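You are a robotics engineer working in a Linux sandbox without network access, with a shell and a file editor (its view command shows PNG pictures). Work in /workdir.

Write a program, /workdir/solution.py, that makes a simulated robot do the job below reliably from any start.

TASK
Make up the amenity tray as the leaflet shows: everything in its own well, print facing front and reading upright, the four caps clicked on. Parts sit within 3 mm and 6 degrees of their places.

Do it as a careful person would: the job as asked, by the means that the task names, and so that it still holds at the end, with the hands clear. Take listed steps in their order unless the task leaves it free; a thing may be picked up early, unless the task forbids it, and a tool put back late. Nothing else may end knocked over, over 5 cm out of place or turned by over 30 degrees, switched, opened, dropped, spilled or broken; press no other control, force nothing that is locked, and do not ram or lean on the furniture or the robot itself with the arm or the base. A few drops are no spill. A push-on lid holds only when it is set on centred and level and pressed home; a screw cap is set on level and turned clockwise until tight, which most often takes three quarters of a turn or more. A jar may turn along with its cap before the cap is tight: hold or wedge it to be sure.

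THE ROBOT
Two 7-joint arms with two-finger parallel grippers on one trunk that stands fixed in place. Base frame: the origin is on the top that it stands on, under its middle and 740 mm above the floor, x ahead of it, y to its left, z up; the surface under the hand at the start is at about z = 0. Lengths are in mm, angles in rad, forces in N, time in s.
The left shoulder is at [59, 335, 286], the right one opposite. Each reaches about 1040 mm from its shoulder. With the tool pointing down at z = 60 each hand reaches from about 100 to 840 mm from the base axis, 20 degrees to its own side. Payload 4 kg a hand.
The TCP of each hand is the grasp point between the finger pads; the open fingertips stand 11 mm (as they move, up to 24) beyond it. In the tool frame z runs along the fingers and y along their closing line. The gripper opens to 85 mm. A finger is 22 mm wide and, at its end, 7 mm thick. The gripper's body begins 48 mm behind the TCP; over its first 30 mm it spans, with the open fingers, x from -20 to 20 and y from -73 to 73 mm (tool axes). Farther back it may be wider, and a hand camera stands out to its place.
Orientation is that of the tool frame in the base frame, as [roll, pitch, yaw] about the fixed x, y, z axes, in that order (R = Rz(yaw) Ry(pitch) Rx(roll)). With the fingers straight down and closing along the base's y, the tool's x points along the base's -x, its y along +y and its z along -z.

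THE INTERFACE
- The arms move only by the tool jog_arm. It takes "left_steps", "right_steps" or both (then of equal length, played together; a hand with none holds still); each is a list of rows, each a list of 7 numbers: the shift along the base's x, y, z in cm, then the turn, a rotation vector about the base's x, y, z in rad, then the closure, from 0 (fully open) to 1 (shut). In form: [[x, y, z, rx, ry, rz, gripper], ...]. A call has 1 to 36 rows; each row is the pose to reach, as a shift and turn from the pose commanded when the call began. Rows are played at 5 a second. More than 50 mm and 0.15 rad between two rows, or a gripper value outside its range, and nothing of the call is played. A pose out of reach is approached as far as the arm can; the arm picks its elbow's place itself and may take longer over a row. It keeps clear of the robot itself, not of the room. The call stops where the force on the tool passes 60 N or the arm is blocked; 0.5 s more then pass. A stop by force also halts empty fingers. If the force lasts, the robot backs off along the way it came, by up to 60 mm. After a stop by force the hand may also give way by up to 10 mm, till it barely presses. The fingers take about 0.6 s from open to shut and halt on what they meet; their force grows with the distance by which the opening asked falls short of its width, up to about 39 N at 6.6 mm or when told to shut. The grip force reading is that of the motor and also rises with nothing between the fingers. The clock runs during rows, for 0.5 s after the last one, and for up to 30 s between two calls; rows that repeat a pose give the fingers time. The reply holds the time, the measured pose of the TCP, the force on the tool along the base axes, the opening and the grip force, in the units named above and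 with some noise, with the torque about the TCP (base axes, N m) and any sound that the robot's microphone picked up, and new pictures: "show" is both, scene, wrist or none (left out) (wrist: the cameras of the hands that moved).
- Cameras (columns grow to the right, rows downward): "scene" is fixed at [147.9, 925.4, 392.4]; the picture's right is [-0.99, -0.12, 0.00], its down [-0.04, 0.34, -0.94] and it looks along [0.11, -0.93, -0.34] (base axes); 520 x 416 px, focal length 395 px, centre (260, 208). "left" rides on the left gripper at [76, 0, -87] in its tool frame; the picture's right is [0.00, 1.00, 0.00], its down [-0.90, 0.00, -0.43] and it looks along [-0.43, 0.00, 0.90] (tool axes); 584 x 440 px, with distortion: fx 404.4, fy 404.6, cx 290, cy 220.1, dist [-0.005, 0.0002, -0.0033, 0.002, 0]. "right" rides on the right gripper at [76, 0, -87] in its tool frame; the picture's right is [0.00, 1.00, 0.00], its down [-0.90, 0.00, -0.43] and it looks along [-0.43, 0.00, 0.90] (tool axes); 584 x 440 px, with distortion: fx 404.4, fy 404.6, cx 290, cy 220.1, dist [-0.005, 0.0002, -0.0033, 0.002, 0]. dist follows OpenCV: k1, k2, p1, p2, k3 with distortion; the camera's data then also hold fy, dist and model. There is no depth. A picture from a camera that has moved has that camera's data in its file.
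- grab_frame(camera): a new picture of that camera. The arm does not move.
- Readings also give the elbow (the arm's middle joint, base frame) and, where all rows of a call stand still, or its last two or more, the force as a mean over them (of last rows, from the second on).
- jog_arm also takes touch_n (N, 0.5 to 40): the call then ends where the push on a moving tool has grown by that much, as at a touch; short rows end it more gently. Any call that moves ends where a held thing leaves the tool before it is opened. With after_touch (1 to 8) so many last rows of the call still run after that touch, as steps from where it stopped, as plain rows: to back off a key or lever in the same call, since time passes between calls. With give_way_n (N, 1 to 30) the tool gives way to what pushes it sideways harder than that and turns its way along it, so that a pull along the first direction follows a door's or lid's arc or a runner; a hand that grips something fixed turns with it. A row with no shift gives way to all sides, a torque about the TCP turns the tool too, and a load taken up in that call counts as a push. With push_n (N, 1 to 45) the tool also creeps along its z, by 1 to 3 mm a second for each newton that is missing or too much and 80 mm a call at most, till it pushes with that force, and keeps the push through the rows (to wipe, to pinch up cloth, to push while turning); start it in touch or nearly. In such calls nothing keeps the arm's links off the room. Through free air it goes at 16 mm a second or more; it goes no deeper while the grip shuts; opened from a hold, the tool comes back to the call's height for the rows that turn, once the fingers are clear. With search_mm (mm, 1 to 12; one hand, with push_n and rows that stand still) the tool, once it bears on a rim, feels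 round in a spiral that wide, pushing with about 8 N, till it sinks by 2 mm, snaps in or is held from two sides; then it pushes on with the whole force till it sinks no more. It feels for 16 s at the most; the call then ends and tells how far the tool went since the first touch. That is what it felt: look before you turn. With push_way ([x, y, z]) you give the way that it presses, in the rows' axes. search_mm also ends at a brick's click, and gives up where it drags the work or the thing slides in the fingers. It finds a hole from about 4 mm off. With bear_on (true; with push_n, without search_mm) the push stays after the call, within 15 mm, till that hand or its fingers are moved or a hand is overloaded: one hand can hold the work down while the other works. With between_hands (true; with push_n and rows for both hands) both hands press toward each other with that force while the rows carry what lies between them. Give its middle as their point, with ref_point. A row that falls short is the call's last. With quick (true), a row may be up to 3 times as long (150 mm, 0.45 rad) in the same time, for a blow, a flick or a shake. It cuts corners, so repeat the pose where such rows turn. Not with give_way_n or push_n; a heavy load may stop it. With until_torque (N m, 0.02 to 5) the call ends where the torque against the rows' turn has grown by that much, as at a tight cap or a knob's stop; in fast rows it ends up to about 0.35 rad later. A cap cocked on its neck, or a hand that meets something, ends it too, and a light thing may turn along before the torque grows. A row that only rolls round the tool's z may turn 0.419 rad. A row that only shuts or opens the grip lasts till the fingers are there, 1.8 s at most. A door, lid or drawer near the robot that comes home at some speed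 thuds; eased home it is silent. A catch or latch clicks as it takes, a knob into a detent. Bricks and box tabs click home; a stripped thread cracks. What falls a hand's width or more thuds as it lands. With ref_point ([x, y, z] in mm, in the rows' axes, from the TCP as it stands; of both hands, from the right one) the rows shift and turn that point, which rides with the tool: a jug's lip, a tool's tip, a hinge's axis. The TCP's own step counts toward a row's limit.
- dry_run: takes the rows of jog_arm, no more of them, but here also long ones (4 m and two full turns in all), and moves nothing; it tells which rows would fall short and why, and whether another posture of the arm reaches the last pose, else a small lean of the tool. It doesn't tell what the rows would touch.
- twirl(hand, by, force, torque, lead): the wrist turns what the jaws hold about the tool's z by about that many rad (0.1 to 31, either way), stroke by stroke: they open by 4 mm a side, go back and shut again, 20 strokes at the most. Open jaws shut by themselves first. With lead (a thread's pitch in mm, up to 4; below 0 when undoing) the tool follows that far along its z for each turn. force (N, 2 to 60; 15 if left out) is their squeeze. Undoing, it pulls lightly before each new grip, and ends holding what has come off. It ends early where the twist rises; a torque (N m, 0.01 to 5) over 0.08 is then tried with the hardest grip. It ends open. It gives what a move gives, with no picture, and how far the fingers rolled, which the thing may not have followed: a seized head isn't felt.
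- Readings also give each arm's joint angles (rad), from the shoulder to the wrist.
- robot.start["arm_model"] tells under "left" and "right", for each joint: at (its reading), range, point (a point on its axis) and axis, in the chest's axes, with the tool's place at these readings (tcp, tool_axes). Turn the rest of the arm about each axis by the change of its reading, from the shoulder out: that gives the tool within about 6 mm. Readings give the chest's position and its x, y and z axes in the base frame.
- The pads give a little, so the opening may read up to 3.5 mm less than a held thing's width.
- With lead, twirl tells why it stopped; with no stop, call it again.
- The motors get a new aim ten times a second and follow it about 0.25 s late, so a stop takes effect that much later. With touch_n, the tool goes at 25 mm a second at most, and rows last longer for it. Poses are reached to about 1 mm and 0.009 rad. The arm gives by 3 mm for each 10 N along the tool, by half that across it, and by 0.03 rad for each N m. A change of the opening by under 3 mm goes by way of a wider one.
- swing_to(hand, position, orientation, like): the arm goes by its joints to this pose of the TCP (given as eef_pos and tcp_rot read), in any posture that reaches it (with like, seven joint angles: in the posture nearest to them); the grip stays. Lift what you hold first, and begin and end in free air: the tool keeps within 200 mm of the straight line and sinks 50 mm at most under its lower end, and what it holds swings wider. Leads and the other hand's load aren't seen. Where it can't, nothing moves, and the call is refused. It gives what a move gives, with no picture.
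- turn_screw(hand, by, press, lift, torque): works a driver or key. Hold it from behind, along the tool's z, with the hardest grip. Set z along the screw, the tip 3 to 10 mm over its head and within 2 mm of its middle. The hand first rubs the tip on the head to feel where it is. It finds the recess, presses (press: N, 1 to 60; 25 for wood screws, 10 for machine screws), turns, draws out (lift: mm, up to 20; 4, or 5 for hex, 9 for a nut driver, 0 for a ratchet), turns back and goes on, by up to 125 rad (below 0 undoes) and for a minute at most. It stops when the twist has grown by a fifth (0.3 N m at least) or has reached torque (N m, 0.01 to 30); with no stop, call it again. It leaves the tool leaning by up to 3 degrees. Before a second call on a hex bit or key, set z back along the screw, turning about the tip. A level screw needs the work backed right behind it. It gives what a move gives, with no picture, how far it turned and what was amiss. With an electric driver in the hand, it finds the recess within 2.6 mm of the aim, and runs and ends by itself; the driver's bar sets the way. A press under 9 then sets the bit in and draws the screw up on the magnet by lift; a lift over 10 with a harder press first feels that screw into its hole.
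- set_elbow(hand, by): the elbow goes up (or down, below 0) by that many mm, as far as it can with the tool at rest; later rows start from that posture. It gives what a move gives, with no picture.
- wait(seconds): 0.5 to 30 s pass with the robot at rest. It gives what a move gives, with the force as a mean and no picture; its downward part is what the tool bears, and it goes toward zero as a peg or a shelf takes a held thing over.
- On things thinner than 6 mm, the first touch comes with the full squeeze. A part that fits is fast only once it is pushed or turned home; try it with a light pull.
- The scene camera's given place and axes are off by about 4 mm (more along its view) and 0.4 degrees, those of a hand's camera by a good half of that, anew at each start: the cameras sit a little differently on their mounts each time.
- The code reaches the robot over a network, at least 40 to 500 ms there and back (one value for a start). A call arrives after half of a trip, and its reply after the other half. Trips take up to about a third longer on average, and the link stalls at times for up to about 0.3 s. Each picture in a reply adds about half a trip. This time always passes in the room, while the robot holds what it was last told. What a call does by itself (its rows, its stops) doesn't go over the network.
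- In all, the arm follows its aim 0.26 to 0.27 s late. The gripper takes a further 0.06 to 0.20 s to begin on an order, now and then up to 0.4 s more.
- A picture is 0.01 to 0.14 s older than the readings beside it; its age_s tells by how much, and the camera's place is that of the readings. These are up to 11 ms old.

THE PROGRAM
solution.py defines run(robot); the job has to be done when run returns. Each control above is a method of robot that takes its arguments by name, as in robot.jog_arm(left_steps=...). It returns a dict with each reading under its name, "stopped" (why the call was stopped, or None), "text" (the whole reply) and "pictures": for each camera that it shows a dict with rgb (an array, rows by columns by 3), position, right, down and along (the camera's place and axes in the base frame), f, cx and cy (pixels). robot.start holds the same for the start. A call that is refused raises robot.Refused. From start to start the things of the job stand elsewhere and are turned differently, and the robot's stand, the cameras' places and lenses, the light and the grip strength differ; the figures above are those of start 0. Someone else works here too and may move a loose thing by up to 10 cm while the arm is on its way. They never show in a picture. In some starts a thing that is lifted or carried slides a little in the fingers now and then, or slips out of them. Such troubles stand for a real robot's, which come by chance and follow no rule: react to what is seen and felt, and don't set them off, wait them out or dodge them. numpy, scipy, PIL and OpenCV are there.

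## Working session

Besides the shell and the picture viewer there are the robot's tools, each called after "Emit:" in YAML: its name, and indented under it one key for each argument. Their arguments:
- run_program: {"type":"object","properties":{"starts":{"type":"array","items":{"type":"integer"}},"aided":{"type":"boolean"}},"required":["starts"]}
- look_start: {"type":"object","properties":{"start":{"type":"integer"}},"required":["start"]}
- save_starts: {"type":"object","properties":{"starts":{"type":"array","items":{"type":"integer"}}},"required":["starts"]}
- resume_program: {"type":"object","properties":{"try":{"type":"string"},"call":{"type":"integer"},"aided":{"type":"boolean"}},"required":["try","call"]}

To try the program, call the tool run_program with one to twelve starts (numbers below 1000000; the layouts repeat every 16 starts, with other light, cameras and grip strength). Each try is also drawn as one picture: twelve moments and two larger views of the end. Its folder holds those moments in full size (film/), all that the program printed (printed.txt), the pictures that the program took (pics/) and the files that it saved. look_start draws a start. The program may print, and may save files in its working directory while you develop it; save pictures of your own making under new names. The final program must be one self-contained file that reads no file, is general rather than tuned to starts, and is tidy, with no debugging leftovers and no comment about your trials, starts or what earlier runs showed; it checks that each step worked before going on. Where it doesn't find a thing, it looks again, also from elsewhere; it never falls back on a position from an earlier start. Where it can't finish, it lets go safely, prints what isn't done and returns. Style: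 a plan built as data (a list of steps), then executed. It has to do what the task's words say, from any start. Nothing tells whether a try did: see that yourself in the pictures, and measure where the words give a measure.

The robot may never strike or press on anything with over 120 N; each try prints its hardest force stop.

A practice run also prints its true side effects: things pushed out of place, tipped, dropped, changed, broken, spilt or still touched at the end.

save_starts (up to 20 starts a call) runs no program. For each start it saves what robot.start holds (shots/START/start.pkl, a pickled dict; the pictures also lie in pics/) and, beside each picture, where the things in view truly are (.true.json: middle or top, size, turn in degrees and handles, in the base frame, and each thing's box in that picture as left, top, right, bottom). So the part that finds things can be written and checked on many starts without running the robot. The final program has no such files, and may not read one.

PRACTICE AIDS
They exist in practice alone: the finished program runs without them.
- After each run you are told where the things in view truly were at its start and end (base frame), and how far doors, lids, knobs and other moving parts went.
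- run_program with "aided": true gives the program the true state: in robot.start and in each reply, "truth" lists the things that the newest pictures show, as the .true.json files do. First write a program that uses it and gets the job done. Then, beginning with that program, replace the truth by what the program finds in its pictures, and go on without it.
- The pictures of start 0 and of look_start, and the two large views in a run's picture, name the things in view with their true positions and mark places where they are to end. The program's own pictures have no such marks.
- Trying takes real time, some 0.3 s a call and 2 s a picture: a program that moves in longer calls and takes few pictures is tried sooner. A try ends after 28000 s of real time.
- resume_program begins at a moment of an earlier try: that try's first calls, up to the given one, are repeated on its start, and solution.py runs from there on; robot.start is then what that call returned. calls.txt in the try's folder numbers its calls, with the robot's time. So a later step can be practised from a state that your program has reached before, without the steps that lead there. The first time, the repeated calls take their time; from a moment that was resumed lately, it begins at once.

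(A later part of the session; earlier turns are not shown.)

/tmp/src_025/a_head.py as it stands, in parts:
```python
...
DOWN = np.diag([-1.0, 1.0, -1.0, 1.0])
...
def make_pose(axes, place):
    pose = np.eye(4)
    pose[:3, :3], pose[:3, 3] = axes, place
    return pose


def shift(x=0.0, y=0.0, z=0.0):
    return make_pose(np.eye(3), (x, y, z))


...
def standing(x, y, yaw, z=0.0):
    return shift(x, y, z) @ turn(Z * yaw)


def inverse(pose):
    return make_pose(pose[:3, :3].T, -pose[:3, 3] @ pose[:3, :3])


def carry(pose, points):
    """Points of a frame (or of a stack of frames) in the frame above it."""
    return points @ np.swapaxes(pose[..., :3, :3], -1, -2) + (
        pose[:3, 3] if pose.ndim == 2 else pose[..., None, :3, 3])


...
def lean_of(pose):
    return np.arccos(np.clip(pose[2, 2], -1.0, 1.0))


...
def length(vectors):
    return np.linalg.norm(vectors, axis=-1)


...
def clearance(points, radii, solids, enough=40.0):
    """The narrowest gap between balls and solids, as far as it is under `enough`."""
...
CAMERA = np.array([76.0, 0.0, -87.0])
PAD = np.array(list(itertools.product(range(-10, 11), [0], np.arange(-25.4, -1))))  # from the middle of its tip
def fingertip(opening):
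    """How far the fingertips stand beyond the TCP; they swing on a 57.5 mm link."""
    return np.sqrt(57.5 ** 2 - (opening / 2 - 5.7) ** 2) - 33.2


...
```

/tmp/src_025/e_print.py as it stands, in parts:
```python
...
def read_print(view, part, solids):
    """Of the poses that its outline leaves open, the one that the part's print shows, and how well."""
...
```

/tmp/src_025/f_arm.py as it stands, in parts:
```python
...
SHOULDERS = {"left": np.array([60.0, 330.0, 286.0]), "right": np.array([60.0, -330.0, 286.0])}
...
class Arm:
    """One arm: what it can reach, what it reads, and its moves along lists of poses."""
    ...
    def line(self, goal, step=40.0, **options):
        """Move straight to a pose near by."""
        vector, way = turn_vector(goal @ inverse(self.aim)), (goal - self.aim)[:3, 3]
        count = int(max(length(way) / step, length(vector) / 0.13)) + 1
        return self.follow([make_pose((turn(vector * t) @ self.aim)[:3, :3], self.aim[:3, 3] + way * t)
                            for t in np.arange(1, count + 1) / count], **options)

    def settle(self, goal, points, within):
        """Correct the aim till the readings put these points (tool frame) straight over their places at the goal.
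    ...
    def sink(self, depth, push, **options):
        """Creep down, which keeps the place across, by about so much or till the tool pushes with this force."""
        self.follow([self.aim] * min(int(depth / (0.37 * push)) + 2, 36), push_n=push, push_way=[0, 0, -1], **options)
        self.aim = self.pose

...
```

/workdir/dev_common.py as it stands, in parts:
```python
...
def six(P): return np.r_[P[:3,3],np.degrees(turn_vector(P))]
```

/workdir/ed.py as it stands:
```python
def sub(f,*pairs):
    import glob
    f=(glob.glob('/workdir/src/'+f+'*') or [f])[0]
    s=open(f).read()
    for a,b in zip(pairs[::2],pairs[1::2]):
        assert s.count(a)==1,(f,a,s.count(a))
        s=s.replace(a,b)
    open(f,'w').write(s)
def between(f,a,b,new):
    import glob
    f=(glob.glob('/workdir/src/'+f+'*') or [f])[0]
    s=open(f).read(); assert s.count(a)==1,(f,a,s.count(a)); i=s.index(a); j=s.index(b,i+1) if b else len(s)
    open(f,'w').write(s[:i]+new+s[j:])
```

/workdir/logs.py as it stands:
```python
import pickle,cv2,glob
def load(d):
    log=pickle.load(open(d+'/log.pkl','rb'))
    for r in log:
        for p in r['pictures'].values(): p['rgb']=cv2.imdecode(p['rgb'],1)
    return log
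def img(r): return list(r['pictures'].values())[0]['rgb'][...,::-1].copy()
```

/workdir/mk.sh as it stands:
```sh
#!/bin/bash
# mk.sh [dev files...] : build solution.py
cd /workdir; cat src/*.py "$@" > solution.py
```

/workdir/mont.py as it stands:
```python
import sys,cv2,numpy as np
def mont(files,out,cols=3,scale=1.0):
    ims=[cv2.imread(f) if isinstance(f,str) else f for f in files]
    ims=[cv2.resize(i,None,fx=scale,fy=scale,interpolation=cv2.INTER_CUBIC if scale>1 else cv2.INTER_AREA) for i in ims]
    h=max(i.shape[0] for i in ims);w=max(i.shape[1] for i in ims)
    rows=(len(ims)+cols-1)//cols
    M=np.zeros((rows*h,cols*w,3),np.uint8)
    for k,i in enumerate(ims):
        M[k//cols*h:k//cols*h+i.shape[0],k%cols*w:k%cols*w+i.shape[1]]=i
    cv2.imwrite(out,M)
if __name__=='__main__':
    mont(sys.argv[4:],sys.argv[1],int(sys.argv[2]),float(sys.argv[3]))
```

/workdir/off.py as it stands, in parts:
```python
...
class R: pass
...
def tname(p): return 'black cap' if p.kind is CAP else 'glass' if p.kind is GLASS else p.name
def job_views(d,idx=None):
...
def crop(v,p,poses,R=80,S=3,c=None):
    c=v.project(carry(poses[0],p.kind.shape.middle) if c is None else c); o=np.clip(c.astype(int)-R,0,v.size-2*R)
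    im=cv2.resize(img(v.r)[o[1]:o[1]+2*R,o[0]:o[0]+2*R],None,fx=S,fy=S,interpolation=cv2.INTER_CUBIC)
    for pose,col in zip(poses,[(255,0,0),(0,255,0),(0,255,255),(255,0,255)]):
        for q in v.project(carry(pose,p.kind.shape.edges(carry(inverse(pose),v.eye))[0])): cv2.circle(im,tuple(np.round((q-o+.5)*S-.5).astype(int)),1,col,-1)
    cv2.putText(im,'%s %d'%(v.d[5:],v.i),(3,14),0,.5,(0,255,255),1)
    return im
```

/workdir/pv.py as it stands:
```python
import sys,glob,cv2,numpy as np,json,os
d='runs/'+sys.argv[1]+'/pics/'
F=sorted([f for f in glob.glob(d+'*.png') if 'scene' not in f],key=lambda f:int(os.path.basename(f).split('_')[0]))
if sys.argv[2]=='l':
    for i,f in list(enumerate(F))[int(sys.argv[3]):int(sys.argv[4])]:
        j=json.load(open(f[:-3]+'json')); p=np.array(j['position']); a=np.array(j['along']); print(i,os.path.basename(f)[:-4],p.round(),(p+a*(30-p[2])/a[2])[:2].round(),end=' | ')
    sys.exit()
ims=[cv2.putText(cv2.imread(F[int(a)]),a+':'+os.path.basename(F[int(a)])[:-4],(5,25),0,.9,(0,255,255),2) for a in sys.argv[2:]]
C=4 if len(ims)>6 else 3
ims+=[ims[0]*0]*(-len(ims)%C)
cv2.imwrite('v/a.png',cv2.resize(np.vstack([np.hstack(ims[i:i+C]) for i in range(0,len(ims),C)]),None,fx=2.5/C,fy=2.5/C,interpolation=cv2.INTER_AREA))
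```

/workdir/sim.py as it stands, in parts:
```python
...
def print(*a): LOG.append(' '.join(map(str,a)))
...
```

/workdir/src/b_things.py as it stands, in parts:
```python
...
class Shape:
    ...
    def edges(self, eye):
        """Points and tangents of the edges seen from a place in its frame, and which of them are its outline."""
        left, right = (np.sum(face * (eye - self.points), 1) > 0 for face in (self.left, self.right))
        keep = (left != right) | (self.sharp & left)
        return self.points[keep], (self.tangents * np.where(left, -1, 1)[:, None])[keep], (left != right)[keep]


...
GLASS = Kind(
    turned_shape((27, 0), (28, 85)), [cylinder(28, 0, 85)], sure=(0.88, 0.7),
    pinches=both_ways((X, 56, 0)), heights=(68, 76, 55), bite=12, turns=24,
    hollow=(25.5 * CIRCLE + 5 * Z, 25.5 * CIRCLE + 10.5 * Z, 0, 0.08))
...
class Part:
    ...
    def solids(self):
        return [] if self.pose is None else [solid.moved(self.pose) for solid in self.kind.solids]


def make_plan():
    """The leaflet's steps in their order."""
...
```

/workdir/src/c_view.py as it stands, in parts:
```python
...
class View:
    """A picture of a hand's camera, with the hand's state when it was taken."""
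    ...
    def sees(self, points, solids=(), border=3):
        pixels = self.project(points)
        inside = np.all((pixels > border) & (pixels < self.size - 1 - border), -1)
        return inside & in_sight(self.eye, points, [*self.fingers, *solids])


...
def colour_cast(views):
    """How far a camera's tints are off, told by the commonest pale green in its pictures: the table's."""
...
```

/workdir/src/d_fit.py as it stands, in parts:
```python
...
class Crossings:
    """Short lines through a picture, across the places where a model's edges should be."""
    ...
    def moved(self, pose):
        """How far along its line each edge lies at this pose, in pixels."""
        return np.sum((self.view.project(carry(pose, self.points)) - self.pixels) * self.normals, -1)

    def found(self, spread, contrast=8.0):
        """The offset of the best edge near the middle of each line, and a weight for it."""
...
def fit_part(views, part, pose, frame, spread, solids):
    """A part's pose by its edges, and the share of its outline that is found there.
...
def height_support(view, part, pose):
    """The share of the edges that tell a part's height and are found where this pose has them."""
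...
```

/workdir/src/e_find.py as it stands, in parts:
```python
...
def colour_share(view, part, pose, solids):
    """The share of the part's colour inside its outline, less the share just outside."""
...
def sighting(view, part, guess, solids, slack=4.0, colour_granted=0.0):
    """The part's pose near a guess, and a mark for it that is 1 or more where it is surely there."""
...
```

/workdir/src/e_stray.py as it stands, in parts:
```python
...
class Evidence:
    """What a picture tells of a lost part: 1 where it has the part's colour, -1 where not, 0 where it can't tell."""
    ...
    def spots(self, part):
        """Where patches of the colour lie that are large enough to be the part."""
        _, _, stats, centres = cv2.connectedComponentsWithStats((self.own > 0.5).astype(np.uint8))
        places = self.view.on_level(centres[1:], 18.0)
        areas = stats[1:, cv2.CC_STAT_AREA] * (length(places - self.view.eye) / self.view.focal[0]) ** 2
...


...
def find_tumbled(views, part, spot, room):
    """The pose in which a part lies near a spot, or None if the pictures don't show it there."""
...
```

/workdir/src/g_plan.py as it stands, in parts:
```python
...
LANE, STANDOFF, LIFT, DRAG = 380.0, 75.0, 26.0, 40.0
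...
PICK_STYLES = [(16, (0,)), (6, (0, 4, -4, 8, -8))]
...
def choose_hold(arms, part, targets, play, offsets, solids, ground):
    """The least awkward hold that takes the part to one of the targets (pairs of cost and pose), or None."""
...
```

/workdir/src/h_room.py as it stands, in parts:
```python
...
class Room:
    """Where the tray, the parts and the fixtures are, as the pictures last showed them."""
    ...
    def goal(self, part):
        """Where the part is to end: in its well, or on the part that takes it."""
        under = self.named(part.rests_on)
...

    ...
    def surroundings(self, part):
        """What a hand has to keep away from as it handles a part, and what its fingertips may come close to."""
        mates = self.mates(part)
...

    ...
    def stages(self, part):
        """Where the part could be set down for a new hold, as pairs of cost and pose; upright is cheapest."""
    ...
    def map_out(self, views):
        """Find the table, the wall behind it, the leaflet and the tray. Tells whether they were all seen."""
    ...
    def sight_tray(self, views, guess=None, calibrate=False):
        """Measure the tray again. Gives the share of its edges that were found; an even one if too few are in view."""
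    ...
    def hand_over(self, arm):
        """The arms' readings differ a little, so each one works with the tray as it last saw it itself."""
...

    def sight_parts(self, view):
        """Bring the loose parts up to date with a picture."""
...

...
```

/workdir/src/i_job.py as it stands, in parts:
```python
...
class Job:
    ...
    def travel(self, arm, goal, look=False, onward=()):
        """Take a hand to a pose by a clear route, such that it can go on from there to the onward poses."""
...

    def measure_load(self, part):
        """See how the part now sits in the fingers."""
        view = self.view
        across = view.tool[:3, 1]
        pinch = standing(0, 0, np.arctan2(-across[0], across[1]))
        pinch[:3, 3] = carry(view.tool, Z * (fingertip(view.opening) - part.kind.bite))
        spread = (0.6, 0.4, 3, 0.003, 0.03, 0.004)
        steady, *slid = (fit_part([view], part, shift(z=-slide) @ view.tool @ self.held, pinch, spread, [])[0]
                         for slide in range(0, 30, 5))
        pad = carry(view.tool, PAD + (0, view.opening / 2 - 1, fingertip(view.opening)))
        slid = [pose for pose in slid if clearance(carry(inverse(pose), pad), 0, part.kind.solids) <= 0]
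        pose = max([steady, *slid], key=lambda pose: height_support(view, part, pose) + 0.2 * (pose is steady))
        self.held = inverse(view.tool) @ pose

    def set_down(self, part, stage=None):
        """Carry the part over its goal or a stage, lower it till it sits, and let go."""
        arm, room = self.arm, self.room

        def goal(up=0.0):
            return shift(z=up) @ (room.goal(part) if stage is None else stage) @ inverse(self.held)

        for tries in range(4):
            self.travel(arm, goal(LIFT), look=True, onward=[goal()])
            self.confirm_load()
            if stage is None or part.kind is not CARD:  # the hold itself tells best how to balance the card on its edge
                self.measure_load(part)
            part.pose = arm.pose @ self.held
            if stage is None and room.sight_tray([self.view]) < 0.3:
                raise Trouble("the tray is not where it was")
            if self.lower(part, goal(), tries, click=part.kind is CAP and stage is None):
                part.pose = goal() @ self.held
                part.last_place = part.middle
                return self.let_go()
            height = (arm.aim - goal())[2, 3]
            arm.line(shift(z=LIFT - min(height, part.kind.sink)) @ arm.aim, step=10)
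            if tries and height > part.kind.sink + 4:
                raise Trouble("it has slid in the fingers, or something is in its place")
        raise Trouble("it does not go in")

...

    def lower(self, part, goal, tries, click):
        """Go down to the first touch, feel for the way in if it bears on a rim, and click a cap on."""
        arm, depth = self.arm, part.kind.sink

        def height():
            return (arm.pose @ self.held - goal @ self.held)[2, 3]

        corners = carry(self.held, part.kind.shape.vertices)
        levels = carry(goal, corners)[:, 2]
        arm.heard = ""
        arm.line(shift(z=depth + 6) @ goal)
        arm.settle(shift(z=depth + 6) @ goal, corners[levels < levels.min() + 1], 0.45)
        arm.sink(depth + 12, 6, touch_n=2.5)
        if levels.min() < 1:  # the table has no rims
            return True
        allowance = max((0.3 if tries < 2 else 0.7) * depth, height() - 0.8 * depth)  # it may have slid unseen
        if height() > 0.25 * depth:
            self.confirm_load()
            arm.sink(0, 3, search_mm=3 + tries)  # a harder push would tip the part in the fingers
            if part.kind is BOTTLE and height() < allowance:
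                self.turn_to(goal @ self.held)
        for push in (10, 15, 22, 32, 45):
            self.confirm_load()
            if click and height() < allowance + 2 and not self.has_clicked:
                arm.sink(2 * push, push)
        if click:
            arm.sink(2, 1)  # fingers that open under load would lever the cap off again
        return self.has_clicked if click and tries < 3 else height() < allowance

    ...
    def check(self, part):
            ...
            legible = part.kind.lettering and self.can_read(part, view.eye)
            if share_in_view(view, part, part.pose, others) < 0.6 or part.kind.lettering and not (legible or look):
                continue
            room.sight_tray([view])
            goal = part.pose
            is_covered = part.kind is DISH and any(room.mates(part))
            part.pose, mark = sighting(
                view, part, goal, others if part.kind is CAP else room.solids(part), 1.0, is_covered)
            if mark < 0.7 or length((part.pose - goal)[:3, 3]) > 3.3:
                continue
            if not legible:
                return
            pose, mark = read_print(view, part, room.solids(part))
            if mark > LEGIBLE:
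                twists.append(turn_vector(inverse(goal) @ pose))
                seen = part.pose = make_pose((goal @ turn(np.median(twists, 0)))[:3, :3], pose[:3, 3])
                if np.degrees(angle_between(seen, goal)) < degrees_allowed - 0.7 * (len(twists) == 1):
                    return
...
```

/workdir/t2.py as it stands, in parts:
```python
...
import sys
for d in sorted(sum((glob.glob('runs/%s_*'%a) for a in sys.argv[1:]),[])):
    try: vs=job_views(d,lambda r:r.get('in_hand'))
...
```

View /workdir/v/a.png

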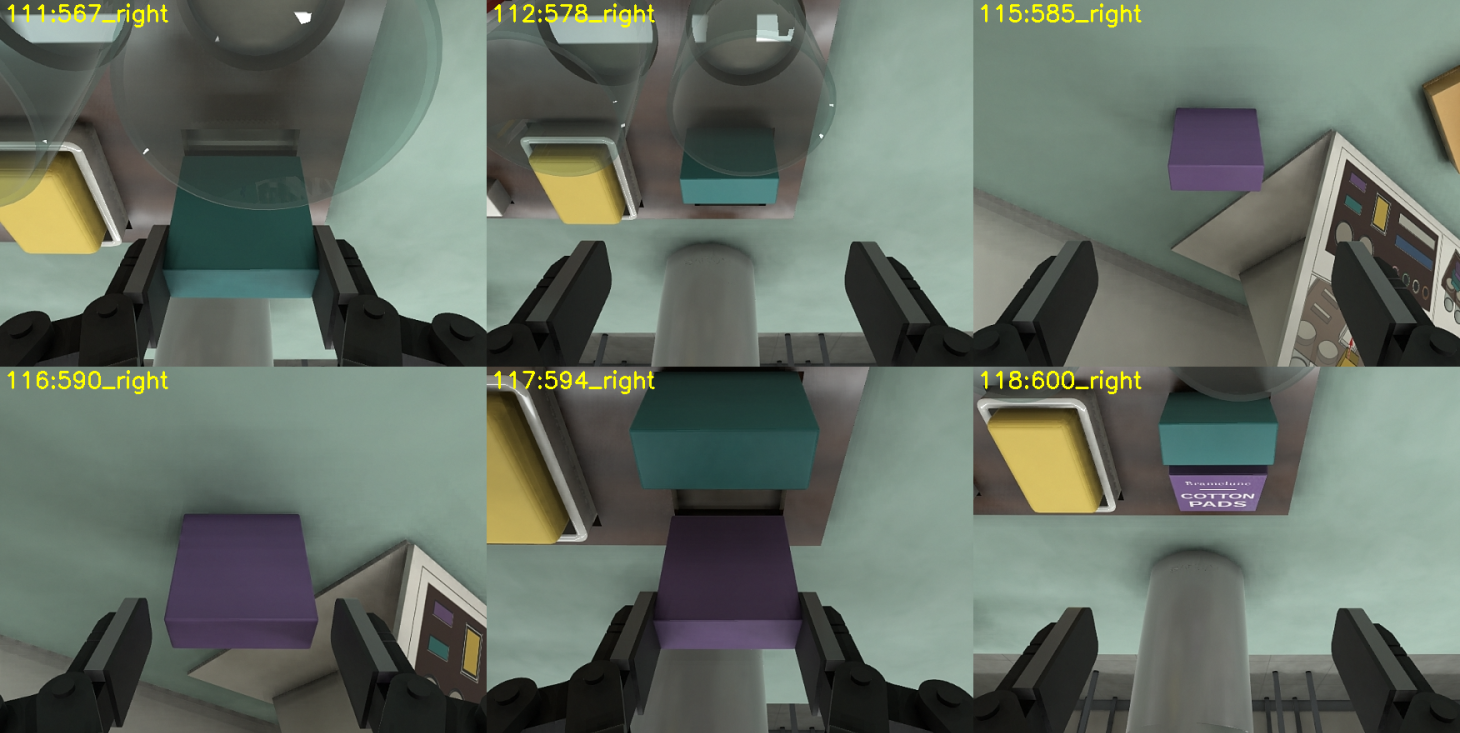

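```bash
cd /workdir && cat > /tmp/q3.py <<'E'
import sys,json; sys.path.insert(0,'/workdir')
from off import *
def tool(n):
    j=json.load(open('runs/025_start95/pics/%d_right.json'%n)); C=make_pose(Rotation.from_matrix(np.c_[j['right'],j['down'],j['along']]).as_matrix(),j['position'])
    M=make_pose(Rotation.from_matrix(np.c_[[0,1,0],[-.9026,0,-.4305],[-.4305,0,.9026]]).as_matrix(),CAMERA); return C@inverse(M)
for n,b in ((563,0),(567,0),(578,75),(590,0),(594,0),(600,75)): print(n,six(tool(n)@shift(z=b)@DOWN))
E
python /tmp/q3.py
```

```text
563 [ 254.41 -715.88   56.82   23.46   -9.53  133.7 ]
567 [ 241.15 -351.69   87.86   30.68    0.26  176.96]
578 [ 246.66 -350.21   61.08   30.99    0.27  176.9 ]
590 [ 541.98 -463.29   63.43    7.29  -19.28   41.47]
594 [ 191.62 -351.38   94.24   31.52   -0.55  176.71]
600 [ 196.7  -348.94   80.51   36.85   -0.27  175.63]
```

```bash
cd /workdir && cat > /tmp/s10.py <<'E'
import glob,re,numpy as np,collections
D=collections.defaultdict(list)
for f in sorted(glob.glob('/workdir/runs/02[014]_*/trace.txt')):
    L=list(open(f))
    for l,nx in zip(L,L[1:]):
        if '=====' in l: name=l.split('=====')[1].split('t=')[0].strip()
        if 'sight1.0' in l:
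            s=float(l.split('sup')[1].split()[0]); m=float(l.split('mark')[1].split()[0])
            k=[w for w in ('cap of','kit','glass','card','dish','soap','box') if w in name]; D[(k[0] if k else 'bottle',' print' in nx)].append((m,s))
for k,v in sorted(D.items()): v=np.array(v); print(k,len(v),'mark',np.sort(v[:,0])[:8],np.percentile(v[:,0],[10,50]).round(2),'sup',np.percentile(v[:,1],[1,5,10,25,50]).round(2))
E
python /tmp/s10.py; cat logs.py
```

```text
('bottle', True) 378 mark [0.75 0.92 0.98 1.01 1.01 1.03 1.03 1.05] [1.23 1.33] sup [0.71 0.82 0.86 0.9  0.93]
('box', False) 32 mark [1.49 1.53 1.54 1.55 1.55 1.55 1.55 1.55] [1.55 1.58] sup [0.94 0.95 0.96 0.96 0.98]
('box', True) 120 mark [1.06 1.1  1.18 1.3  1.35 1.43 1.48 1.5 ] [1.54 1.61] sup [0.69 0.92 0.95 0.97 1.  ]
('cap of', False) 304 mark [0.9  0.91 0.92 0.93 0.95 0.96 0.97 0.97] [1.03 1.11] sup [0.84 0.9  0.93 0.98 1.  ]
('card', False) 3 mark [1.8  1.8  1.81] [1.8 1.8] sup [0.99 0.99 0.99 0.99 0.99]
('card', True) 76 mark [1.1  1.37 1.43 1.57 1.58 1.59 1.6  1.64] [1.64 1.79] sup [0.71 0.87 0.9  0.95 0.98]
('dish', False) 80 mark [0.   0.   0.   0.   1.04 1.31 1.32 1.44] [1.58 1.89] sup [0.   0.76 0.9  0.93 0.95]
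('glass', False) 152 mark [0.86 0.86 0.87 0.88 0.9  0.91 0.91 0.92] [0.95 1.04] sup [0.77 0.82 0.83 0.88 0.92]
('kit', True) 152 mark [1.48 1.49 1.62 1.62 1.62 1.64 1.65 1.7 ] [1.78 2.  ] sup [0.86 0.89 0.93 0.97 1.  ]
('soap', False) 76 mark [1.45 1.51 1.56 1.59 1.65 1.65 1.68 1.68] [1.68 1.77] sup [0.84 0.91 0.92 0.95 0.97]
import pickle,cv2,glob
def load(d):
    log=pickle.load(open(d+'/log.pkl','rb'))
    for r in log:
        for p in r['pictures'].values(): p['rgb']=cv2.imdecode(p['rgb'],1)
    return log
def img(r): return list(r['pictures'].values())[0]['rgb'][...,::-1].copy()
```

```bash
cd /workdir && cat > offp.py <<'E'
"""views from the pics folder of a clean run"""
from off import *
import json,os
MOUNT=make_pose(Rotation.from_matrix(np.c_[[0,1,0],[-.9026,0,-.4305],[-.4305,0,.9026]]).as_matrix(),CAMERA)
class Pics:
    def __init__(s,run):
        s.F=sorted([f for f in glob.glob('/workdir/runs/'+run+'/pics/*.png') if 'scene' not in f],key=lambda f:int(os.path.basename(f).split('_')[0])); s.run=run
        R.start={f'{a}_{k}':[0,0,0] for a in SHOULDERS for k in('tcp_rot','eef_pos')}; s.arms={a:Arm(R,a) for a in SHOULDERS}
        k=sum(os.path.basename(f).startswith('000') for f in s.F)
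        vs=[s.view(i) for i in range(k,k+18)]; s.room=Room(make_plan())
        for a in s.arms.values(): a.colour_cast=colour_cast([v for v in vs[:10] if v.arm is a])
        s.room.map_out(vs[:10])
        for a in list(s.arms.values())[::-1]: s.room.sight_tray([v for v in vs[10:] if v.arm is a],calibrate=True)
        s.survey=vs[:10]
    def view(s,i,w=85):
        f=s.F[i]; j=json.load(open(f[:-3]+'json')); side=f[:-4].split('_')[-1]; j['rgb']=cv2.imread(f)[...,::-1]
        T=make_pose(Rotation.from_matrix(np.c_[j['right'],j['down'],j['along']]).as_matrix(),j['position'])@inverse(MOUNT)
        a=s.arms[side]; a.reply={'pictures':{side:j},side+'_width':w,side+'_eef_pos':T[:3,3],side+'_tcp_rot':Rotation.from_matrix(T[:3,:3]).as_euler('xyz')}
        v=View(a); v.r=a.reply; v.d='runs/'+s.run; v.i=i; return v
    def placed(s,n):
        for p in s.room.parts[:n]: p.pose=s.room.goal(p); p.placed=True
E
cat > /tmp/q4.py <<'E'
import sys; sys.path.insert(0,'/workdir')
from offp import *
P=Pics('025_start95'); room=P.room; room.hand_over(P.arms['right']); P.placed(17); print(six(room.tray))
for i in (113,119,123,124,127,128,129,-2,-1):
  v=P.view(i); room.sight_tray([v])
  for p in room.parts[15:]:
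    pose,m=sighting(v,p,room.goal(p),room.solids(p),1.0); print(i,p.name[:6],round(m,2),round(m*.62,2),(pose-room.goal(p))[:2,3].round(1),round(colour_share(v,p,pose,room.solids(p)),2),end=' | ')
  print()
part=room.parts[16]; part.placed=False; part.pose=None; room.sight_parts(P.view(115)); held=inverse(P.view(116).tool)@part.pose
view=P.view(117,51.5); across = view.tool[:3, 1]
pinch = standing(0, 0, np.arctan2(-across[0], across[1]))
pinch[:3, 3] = carry(view.tool, Z * (fingertip(view.opening) - part.kind.bite))
pad = carry(view.tool, PAD + (0, view.opening / 2 - 1, fingertip(view.opening))); Q=[]
for s in range(0,30,5):
    q,sup=fit_part([view], part, shift(z=-s) @ view.tool @ held, pinch, (0.6, 0.4, 3, 0.003, 0.03, 0.004), []); Q.append(q)
    print(s,six(inverse(view.tool@held)@q).round(1),round(sup,2),round(height_support(view,part,q),2),round(clearance(carry(inverse(q), pad), 0, part.kind.solids),1),round(colour_share(view,part,q,[]),2))
cv2.imwrite('v/a.png',np.hstack([crop(view,part,[Q[0]],130,2),crop(view,part,[Q[3]],130,2,c=carry(Q[0],part.kind.shape.middle))]))
E
OMP_NUM_THREADS=1 python /tmp/q4.py
```

```text
[ 259.58 -201.7     0.     -0.     -0.    -90.39]
113 shower 1.59 0.98 [0.6 1. ] 0.78 | 113 cotton 0.0 0.0 [-0.   0.6] 0.0 | 
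119 shower 0.42 0.26 [1.  0.7] 0.64 | 119 cotton 1.07 0.66 [-2.4 -0.1] 0.61 | 
123 shower 0.69 0.43 [1.6 1.2] 0.83 | 123 cotton 0.38 0.24 [ 0.5 -0.1] 0.54 | 
124 shower 0.6 0.37 [0.5 0.3] 0.57 | 124 cotton 0.74 0.46 [ 0.9 -0.4] 0.62 | 
127 shower 0.42 0.26 [0.2 0.5] 0.45 | 127 cotton 0.96 0.59 [-3.1 -1. ] 0.49 | 
128 shower 0.86 0.53 [-1.2  0.7] 0.7 | 128 cotton 0.43 0.27 [ 0.4 -0.2] 0.51 | 
129 shower 0.67 0.42 [-1.   0.1] 0.7 | 129 cotton 0.24 0.15 [ 0.5 -0.5] 0.46 | 
-2 shower 0.77 0.48 [-0.7  0.9] 0.56 | -2 cotton 0.33 0.21 [ 0.4 -0.4] 0.56 | 
-1 shower 0.35 0.22 [1.1 0.6] 0.51 | -1 cotton 1.04 0.65 [-1.9  0.2] 0.58 | 
0 [-0.1  1.2 -0.1  1.  -0.   0. ] 0.58 0.49 -1.3 1.0
5 [-0.2  1.4 -0.3  1.  -0.   0. ] 0.7 0.82 -1.4 1.0
10 [ 0.1  2.9 -7.   2.3 -0.  -0. ] 0.61 0.01 -1.1 0.97
15 [  0.1   2.8 -12.7   2.   -0.    0. ] 0.32 0.17 -1.1 0.67
20 [ -0.1   1.3 -20.3   0.9   0.   -0. ] 0.41 0.24 6.2 0.56
25 [ -0.    2.7 -22.2   1.8  -0.   -0. ] 0.43 0.24 8.3 0.55
```

View /workdir/v/a.png

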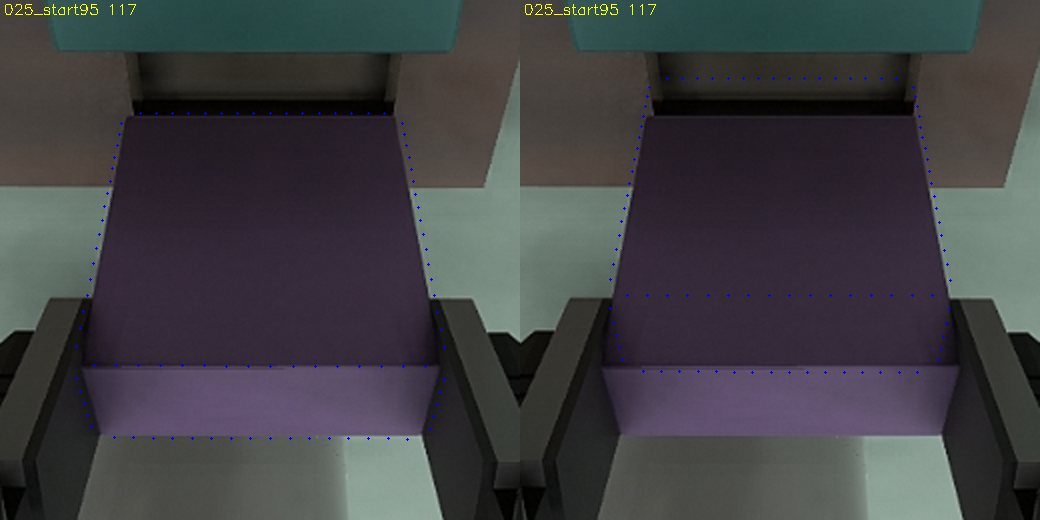

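```bash
cd /workdir; cat > solution.py <<'E'
import pickle
def run(robot):
    s=robot.start
    pickle.dump(s,open('s.pkl','wb'))
    print({k:v for k,v in s.items() if k.startswith('right') or k in('stopped','heard')})
    r=robot.grab_frame(camera='right')
    print([(t['name'],t['centre'],t['yaw'],t['tilt'],t['size']) for t in r['truth'] if 'box' in t['name']])
E
```

```text
(no output)
```

Emit:
resume_program:
  try: "025_start95"
  call: 540
  aided: true

```text
start 95: the program ran to its end; ended at 1170 s after 1 calls; force stops 0; side effects: kit cotton is still touched; picture: runs/026_start95/film.png
truly, at the start (base frame, mm): amenity tray middle [260.0, -202.0, 9.0], turned -90.0 degrees; little shampoo bottle middle [423.0, 78.0, 36.0], turned -71.0 degrees; little conditioner bottle middle [446.0, -222.0, 36.0], turned -165.0 degrees; little body lotion bottle middle [227.0, 364.0, 36.0], turned -48.0 degrees; tooth glass middle [413.0, -461.0, 43.0], turned -35.0 degrees; tooth glass middle [201.0, -493.0, 43.0], turned 115.0 degrees; blue dental kit middle [299.0, 82.0, 13.0], turned -158.0 degrees; white dental kit middle [31.0, 152.0, 13.0], turned 98.0 degrees; shower cap box middle [121.0, -542.0, 28.0], turned -46.0 degrees; cotton pads box middle [546.0, -461.0, 28.0], turned 132.0 degrees; china soap dish middle [404.0, -650.0, 13.0], turned -179.0 degrees; yellow soap middle [315.0, -699.0, 11.0], turned 168.0 degrees; welcome card middle [434.0, -344.0, 38.0], turned -100.0 degrees; little black cap middle [405.0, 170.0, 8.0], turned 76.0 degrees; little black cap middle [137.0, 186.0, 8.0], turned 93.0 degrees; little black cap middle [155.0, 278.0, 8.0], turned 71.0 degrees
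truly, at the end (base frame, mm): amenity tray middle [260.0, -202.0, 9.0], turned -90.0 degrees; little conditioner bottle middle [319.0, -79.0, 42.0], turned -92.0 degrees; little bath gel bottle middle [318.0, -125.0, 42.0], turned -90.0 degrees; little body lotion bottle middle [318.0, -172.0, 42.0], turned -93.0 degrees; tooth glass middle [310.0, -289.0, 49.0], turned -34.0 degrees; tooth glass middle [309.0, -361.0, 49.0], turned -140.0 degrees; blue dental kit middle [256.0, -112.0, 31.0], turned -91.0 degrees; white dental kit middle [30.0, 151.0, 13.0], turned 99.0 degrees; shower cap box middle [242.0, -352.0, 34.0], turned -91.0 degrees; cotton pads box middle [188.0, -351.0, 46.0], turned -91.0 degrees; china soap dish middle [218.0, -258.0, 19.0], turned -91.0 degrees; yellow soap middle [313.0, -699.0, 11.0], turned 168.0 degrees; little black cap middle [318.0, -172.0, 75.0], turned 86.0 degrees; little black cap middle [471.0, -269.0, 11.0], turned 96.0 degrees; little black cap middle [318.0, -125.0, 75.0], turned 108.0 degrees; little black cap middle [155.0, 278.0, 8.0], turned 71.0 degrees
{'stopped': "stopped in row 12 (right hand): the force on the tool changed by as much as was asked; the commanded pose now lies on the row's line, as far along as the tool got", 'right_eef_pos': [196.2, -351.5, 88.7], 'right_tcp_rot': [3.131, 0.412, -0.023], 'right_contact_force': [0.2, -0.1, 0.0], 'right_mean force': [0.1, 0.14, -0.41], 'right_torque': [0.03, -0.01, -0.01], 'right_width': 51.3, 'right_finger_force': 17.3, 'right_joint angles': [-0.223, 0.415, -0.175, 2.424, 0.138, 0.724, -0.094], 'right_elbow': [226.8, -370.7, 668.3], "right joints allow a turn about the tool's z of": [4.887, -4.887]}
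[('shower cap box', [242.0, -352.0, 34.0], -91.0, 0, [52.0, 20.0, 56.0]), ('cotton pads box', [188.0, -351.0, 46.0], -91.0, 4, [52.0, 20.0, 56.0])]
```

```bash
cd /workdir && ./mk.sh && cat > /tmp/ld3.py <<'E'
import sys,re; sys.path.insert(0,'/workdir')
from off import *
out=[]
for d in sorted(sum([glob.glob('runs/%s_*'%a) for a in ('017','019','020','021','024')],[]))[int(sys.argv[1])::2]:
    if not glob.glob(d+'/log.pkl'): continue
    idx=[int(l.split()[1]) for l in open(d+'/trace.txt') if ' load ' in l]
    for i,v in job_views(d,idx).items():
        p=v.room.in_hand; sh=p.kind.shape
        m=carry(v.tool@v.held,sh.middle); ts=[t for t in v.truth if tname(p) in t['name'] and length((m-t['centre'])[:2])<20]
        c=np.array(ts[0]['centre']) if ts else m
        across=v.tool[:3,1]; pinch=standing(0,0,np.arctan2(-across[0],across[1])); pinch[:3,3]=carry(v.tool,Z*(fingertip(v.opening)-p.kind.bite))
        R=[]
        for dz in (0,-5,-10,-15,-20,-25):
            P,s=fit_part([v],p,shift(z=dz)@v.tool@v.held,pinch,(0.6,0.4,3,0.003,0.03,0.004),[])
            pts,tg,outer=sh.edges(carry(inverse(P),v.eye)); seen=v.sees(carry(P,pts),[])
            cr=Crossings(v,P,pts[seen],tg[seen],3); off,w=cr.found(2,2.5 if p.kind is GLASS else 5); say=np.abs(cr.moved(shift(z=.1)@P))
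            pm=np.sum(say*w*(np.abs(off)<2.2))/(say.sum()+1e-9)
            pad=clearance(carry(inverse(P)@v.tool,PAD+(0,v.opening/2-1,fingertip(v.opening))),0,p.kind.solids)
            R.append((*(c-carry(P,sh.middle)),s,height_support(v,p,P),colour_share(v,p,P,[]),pm,(carry(P,sh.middle)-m)[2],pad))
        out.append((d[5:],i,p.name,bool(ts),np.array(R)))
pickle.dump(out,open('/tmp/ld%s.pkl'%sys.argv[1],'wb'))
E
cat > /tmp/ld4.py <<'E'
import pickle,numpy as np,collections
np.set_printoptions(suppress=True,precision=2,linewidth=200)
D=pickle.load(open('/tmp/ld0.pkl','rb'))+pickle.load(open('/tmp/ld1.pkl','rb')); print(len(D))
K=lambda n:'cap' if n.startswith('cap') else 'bottle' if n in('shampoo','conditioner','bath gel','body lotion') else n.split()[-1]
for d,i,n,t,R in D:
    if abs(R[0,2])>5: b=np.argmin(abs(R[:,2])); print(d,i,K(n),'err',R[[0,b],2],'steady',R[0,3:7],'best',R[b,3:7],round(R[b,8],1))
for name,f in dict(ez=lambda R:R[:,4],loose=lambda R:R[:,6],loosecol=lambda R:R[:,6]+R[:,5],all=lambda R:(R[:,6]+R[:,4])/2+R[:,5]+.5*R[:,3]).items():
    E=collections.defaultdict(list); T=[]
    for d,i,n,t,R in D:
        s=f(R); bad=(abs(R[:,2])>5)&(R[:,8]<=0)
        if abs(R[0,2])<5 and bad.any(): E[K(n)].append(s[bad].max()-s[0])
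        if abs(R[0,2])>5: T.append(s[np.argmin(abs(R[:,2]))]-s[0])
    print(name,' '.join('%s %s'%(k,np.sort(v)[::-1][:3]) for k,v in E.items()),'\n   TRUE',np.array(T))
E
export OMP_NUM_THREADS=1; (python /tmp/ld3.py 0 & python /tmp/ld3.py 1; wait); python /tmp/ld4.py
```

```text
877
017_start34 89 glass err [-20.83   0.02] steady [0.66 0.24 1.   0.4 ] best [0.71 0.63 1.   0.82] -1.4
017_start34 90 glass err [-23.19  -0.04] steady [0.5  0.38 1.   0.64] best [0.72 0.64 1.   0.79] -1.3
017_start34 91 glass err [-19.77   1.08] steady [0.53 0.51 1.   0.71] best [0.61 0.41 1.   0.62] -1.2
017_start34 92 glass err [-17.32  -0.03] steady [0.53 0.42 1.   0.69] best [0.54 0.4  1.   0.65] -1.6
017_start34 93 glass err [-14.1   -0.74] steady [0.45 0.13 1.   0.4 ] best [0.85 0.88 1.   0.99] -1.0
017_start34 94 glass err [-5.63 -0.93] steady [0.8  0.46 1.   0.85] best [0.64 0.73 1.   0.91] -1.2
020_start52 24 bottle err [-21.95  -0.93] steady [0.51 0.34 0.27 0.48] best [0.79 0.65 0.51 0.79] -1.0
024_start77 200 kit err [5.82 5.82] steady [0.65 0.64 0.86 0.79] best [0.65 0.64 0.86 0.79] -0.8
020_start53 30 bottle err [-12.54   0.36] steady [0.54 0.46 0.72 0.72] best [0.51 0.75 0.78 0.78] -1.6
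020_start53 31 bottle err [-12.78  -0.08] steady [0.38 0.32 0.64 0.53] best [0.68 0.87 0.64 0.89] -1.6
020_start53 32 bottle err [-11.79   0.05] steady [0.4  0.41 0.66 0.57] best [0.53 0.81 0.6  0.85] -2.0
020_start53 33 bottle err [-12.45   0.22] steady [0.56 0.5  0.66 0.58] best [0.54 0.74 0.61 0.82] -1.7
021_start65 28 bottle err [-11.04  -0.18] steady [0.47 0.54 0.59 0.71] best [0.62 0.81 0.93 0.92] -1.3
021_start65 29 bottle err [-8.38  2.71] steady [0.44 0.66 0.57 0.84] best [0.63 0.64 0.92 0.88] -1.3
021_start65 30 bottle err [-7.05  2.3 ] steady [0.27 0.13 0.84 0.19] best [0.33 0.6  0.89 0.67] -1.3
021_start67 54 bottle err [-15.12  -2.2 ] steady [0.21 0.14 0.64 0.23] best [0.59 0.81 0.66 0.93] -1.0
021_start67 55 bottle err [-9.56  1.52] steady [0.31 0.17 0.64 0.31] best [0.52 0.19 0.71 0.28] -0.6
024_start76 72 bottle err [-23.56  -1.37] steady [0.56 0.29 0.56 0.34] best [0.55 0.78 0.73 0.91] -1.8
024_start80 87 kit err [-5.3 -5.3] steady [0.21 0.28 0.1  0.33] best [0.21 0.28 0.1  0.33] -1.7
024_start82 86 glass err [-27.03  -0.71] steady [0.64 0.43 1.   0.62] best [0.69 0.46 1.   0.77] -2.1
024_start82 87 glass err [-22.07  -0.3 ] steady [0.62 0.55 1.   0.76] best [0.77 0.69 1.   0.96] -2.7
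024_start82 89 glass err [-19.25   1.05] steady [0.43 0.37 1.   0.66] best [0.77 0.49 1.   0.71] -2.4
ez bottle [0.1  0.09 0.09] cap [0.11 0.08 0.02] card [ 0.4  -0.03 -0.22] glass [-0.09 -0.14 -0.21] kit [0.06 0.04 0.01] box [0.06 0.05 0.03] dish [-0.01 -0.07 -0.13] soap [ 0.02 -0.07 -0.11] 
   TRUE [ 0.4   0.26 -0.09 -0.02  0.76  0.26  0.31  0.    0.3   0.55  0.4   0.24  0.27 -0.02  0.47  0.67  0.02  0.5   0.    0.03  0.14  0.12]
loose bottle [0.18 0.12 0.1 ] cap [0.04 0.03 0.  ] card [ 0.47 -0.06 -0.17] glass [-0.02 -0.11 -0.17] kit [0.12 0.11 0.04] box [ 0.16  0.04 -0.  ] dish [-0.05 -0.17 -0.22] soap [-0.03 -0.1  -0.33] 
   TRUE [ 0.42  0.14 -0.09 -0.04  0.59  0.05  0.31  0.    0.06  0.36  0.27  0.24  0.21  0.04  0.48  0.7  -0.03  0.56  0.    0.15  0.21  0.05]
loosecol bottle [0.24 0.16 0.14] cap [0.04 0.03 0.  ] card [ 0.46  0.23 -0.02] glass [-0.02 -0.17 -0.2 ] kit [0.29 0.1  0.1 ] box [0.17 0.16 0.01] dish [-0.34 -0.5  -0.54] soap [-0.03 -0.1  -0.33] 
   TRUE [ 0.42  0.14 -0.09 -0.04  0.59  0.05  0.55  0.    0.11  0.35  0.22  0.2   0.55  0.39  0.53  0.72  0.04  0.73  0.    0.15  0.21  0.05]
all bottle [0.26 0.23 0.13] cap [0.11 0.05 0.04] card [ 0.39  0.27 -0.17] glass [-0.06 -0.23 -0.26] kit [0.37 0.07 0.01] box [ 0.13  0.1  -0.11] dish [-0.48 -0.51 -0.55] soap [ 0.   -0.06 -0.24] 
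   TRUE [ 0.43  0.31 -0.05 -0.03  0.88  0.08  0.69  0.    0.22  0.6   0.34  0.18  0.65  0.46  0.55  0.89  0.17  0.69  0.    0.12  0.25  0.25]
```

```bash
cd /workdir && python - <<'E'
from ed import *
sub('i_job','''    def measure_load(self, part):
        """See how the part now sits in the fingers."""
''','''    def measure_load(self, part, slide_was_felt):
        """See how the part now sits in the fingers. Gives how far down it seems to have slid, if that is not sure."""
''',
'''height_support(view, part, pose) + 0.2 * (pose is steady))
        self.held = inverse(view.tool) @ pose
''','''height_support(view, part, pose) + 0.1 * (pose is steady))
        slide = (view.tool @ self.held - pose)[2, 3]
        if slide > 5 and not slide_was_felt:
            return slide
        self.held = inverse(view.tool) @ pose
        return 0.0
''',
'''        for tries in range(4):
            self.travel(arm, goal(LIFT)''','''        slide, touched_early = 0.0, False
        for tries in range(4):
            self.travel(arm, goal(LIFT + slide)''',
'''                self.measure_load(part)
''','''                slide = self.measure_load(part, touched_early)
''',
'''self.lower(part, goal(), tries, click''','''self.lower(part, goal(), slide, tries, click''',
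'''            if tries and height > part.kind.sink + 4:
''','''            touched_early = height > part.kind.sink + 4
            if tries and touched_early:
''',
'''def lower(self, part, goal, tries, click):''','''def lower(self, part, goal, slide, tries, click):''',
'''        arm.line(shift(z=depth + 6) @ goal)
        arm.settle(shift(z=depth + 6) @ goal, corners[levels < levels.min() + 1], 0.45)
        arm.sink(depth + 12, 6, touch_n=2.5)
''','''        above = shift(z=depth + slide + 6) @ goal
        arm.line(above)
        arm.settle(above, corners[levels < levels.min() + 1], 0.45)
        arm.sink(depth + slide + 16, 6, touch_n=2.5)
''',
'''max((0.3 if tries < 2 else 0.7) * depth, height()''','''max(slide + (0.3 if tries < 2 else 0.7) * depth, height()''',
'''            if mark < 0.7 or length((part.pose - goal)[:3, 3]) > 3.3:
''','''            outline_needed = 0.6 if legible else 0.8 if part.kind.lettering else 0.7
            if mark * part.kind.sure[0] < outline_needed or length((part.pose - goal)[:3, 3]) > 3.3:
''')
E
cat > /tmp/q5.py <<'E'
import sys; sys.path.insert(0,'/workdir')
from offp import *
P=Pics('025_start95'); room=P.room; room.hand_over(P.arms['right']); P.placed(16); p=room.parts[16]
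vs=[P.view(i) for i in (127,128,129)]
print([s.round() for s in Evidence(vs[0],p,room).spots(p)])
p.pose=find_tumbled(vs,p,Evidence(vs[0],p,room).spots(p)[0],room); print(six(p.pose),p.middle,np.degrees(lean_of(p.pose))); p.has_fallen=True
p.pose,m=read_print(vs[0],p,room.solids(p)); print(six(p.pose),m); p.oriented=True
for a in P.arms.values(): a.aim=a.rest
for style in PICK_STYLES:
    h=choose_hold(list(P.arms.values()),p,[(0,room.goal(p))]+room.stages(p),*style,*room.surroundings(p))
    print(h and (h.arm.side,h.width,six(p.pose@h.first@DOWN),six(h.target)))
E
OMP_NUM_THREADS=1 python /tmp/q5.py; python pv.py 025_start97 l 118 150
```

```text
[array([ 204., -351.,   18.])]
[ 229.27 -350.58   43.85   88.86  -89.77  -53.65] [ 204.54 -350.47   30.71] 117.9758610846187
[ 179.81 -350.36   17.58  -48.37   48.29  -80.81] 0.4746533657504983
('right', 52, array([ 219.86, -350.49,   48.02,   -0.22,   22.02,   -0.46]), array([ 380., -616.,    0.,    0.,    0.,  180.]))
('right', 52, array([ 219.86, -350.49,   48.02,   -0.22,   22.02,   -0.46]), array([ 380., -616.,    0.,    0.,    0.,  180.]))
118 513_left [532. 430. 126.] [535. 385.] | 119 519_left [284. -25. 156.] [291.  34.] | 120 537_left [281. -34. 206.] [293.  60.] | 121 539_left [ 262. -211.  181.] [ 159. -242.] | 122 543_left [ 250. -213.  110.] [ 195. -230.] | 123 549_left [202. -82. 141.] [281. -93.] | 124 560_left [190. -77. 192.] [304. -93.] | 125 564_right [ 305. -339.  196.] [ 341. -410.] | 126 568_right [ 306. -340.  122.] [ 327. -379.] | 127 572_right [ 367. -106.  171.] [300. -96.] | 128 579_right [ 368. -103.  218.] [279. -91.] | 129 582_right [ 509. -252.  218.] [ 519. -440.] | 130 585_right [ 529. -594.  218.] [ 520. -407.] | 131 587_right [ 523. -500.  213.] [ 519. -412.] | 132 593_right [ 522. -499.  139.]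 [ 519. -447.] | 133 598_right [ 230. -181.  170.] [ 297. -190.] | 134 605_right [ 233. -180.  241.] [ 328. -194.] | 135 609_left [ 136. -162.  225.] [ 330. -189.] | 136 616_right [ 282. -316.  221.] [ 462. -375.] | 137 618_right [ 477. -268.  201.] [ 438. -384.] | 138 624_right [ 473. -281.  128.] [ 450. -347.] | 139 628_right [268. -93. 160.] [ 257. -185.] | 140 638_right [273. -79. 207.] [ 254. -203.] | 141 642_left [  85. -157.  226.] [ 281. -183.] | 142 644_left [247. 147. 228.] [443. 113.] | 143 647_left [239.  54. 231.] [438.  22.] | 144 651_right [ 432. -308.  291.] [ 355. -175.] | 145 654_right [139.  87. 222.] [326.  58.] | 146 657_right [ 353. -196.  261.] [284. -78.] | 147 661_left [ 138. -171.  223.] [ 330. -197.] | 
```

```bash
cd /workdir && python pv.py 025_start97 l 146 170; echo; tail -22 runs/025_start97/calls.txt | tr '\n' ';'; echo; python pv.py 025_start90 l 36 56
```

```text
146 657_right [ 353. -196.  261.] [284. -78.] | 147 661_left [ 138. -171.  223.] [ 330. -197.] | 
584 1230.1 s dry_run;585 1235.9 s jog_arm;586 1236.5 s dry_run;587 1239.5 s jog_arm;588 1243.1 s dry_run;589 1244.9 s jog_arm;590 1249.5 s dry_run;591 1254.9 s jog_arm;592 1255.2 s dry_run;593 1260.8 s jog_arm;594 1261.7 s dry_run;595 1267.3 s jog_arm;596 1270.3 s jog_arm;597 1271.1 s dry_run;598 1276.7 s jog_arm;599 1279.7 s jog_arm;600 1280.3 s dry_run;601 1285.3 s jog_arm;602 1285.6 s dry_run;603 1291.9 s jog_arm;604 1292.7 s dry_run;605 1297.7 s jog_arm;
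36 149_right [391.  32. 214.] [312.  -6.] | 37 155_right [393.  29. 140.] [346.   6.] | 38 159_right [ 332. -296.  174.] [ 368. -238.] | 39 173_right [ 328. -288.  220.] [ 376. -215.] | 40 176_right [ 205. -178.  231.] [ 397. -239.] | 41 179_right [ 83.   9. 226.] [ 87. 204.] | 42 182_right [281. 287. 268.] [ 71. 175.] | 43 185_right [-71. 271. 228.] [ 70. 159.] | 44 187_right [-62. 275. 223.] [ 75. 166.] | 45 194_left [148. 343. 381.] [116. 173.] | 46 200_right [122. 208. 225.] [ 78. 177.] | 47 206_right [135. 213. 151.] [106. 195.] | 48 211_right [ 340. -221.  183.] [ 352. -263.] | 49 216_right [ 350. -233.  231.] [ 363. -288.] | 50 218_right [ 153. -212.  275.] [ 388. -288.] | 51 224_left [344.  86. 190.] [324. 159.] | 52 229_left [346.  89. 114.] [335. 127.] | 53 233_left [343.  89. 189.] [323. 162.] | 54 237_right [347. 238. 187.] [326. 165.] | 55 241_left [375. 120. 194.] [295. 119.] | 
```

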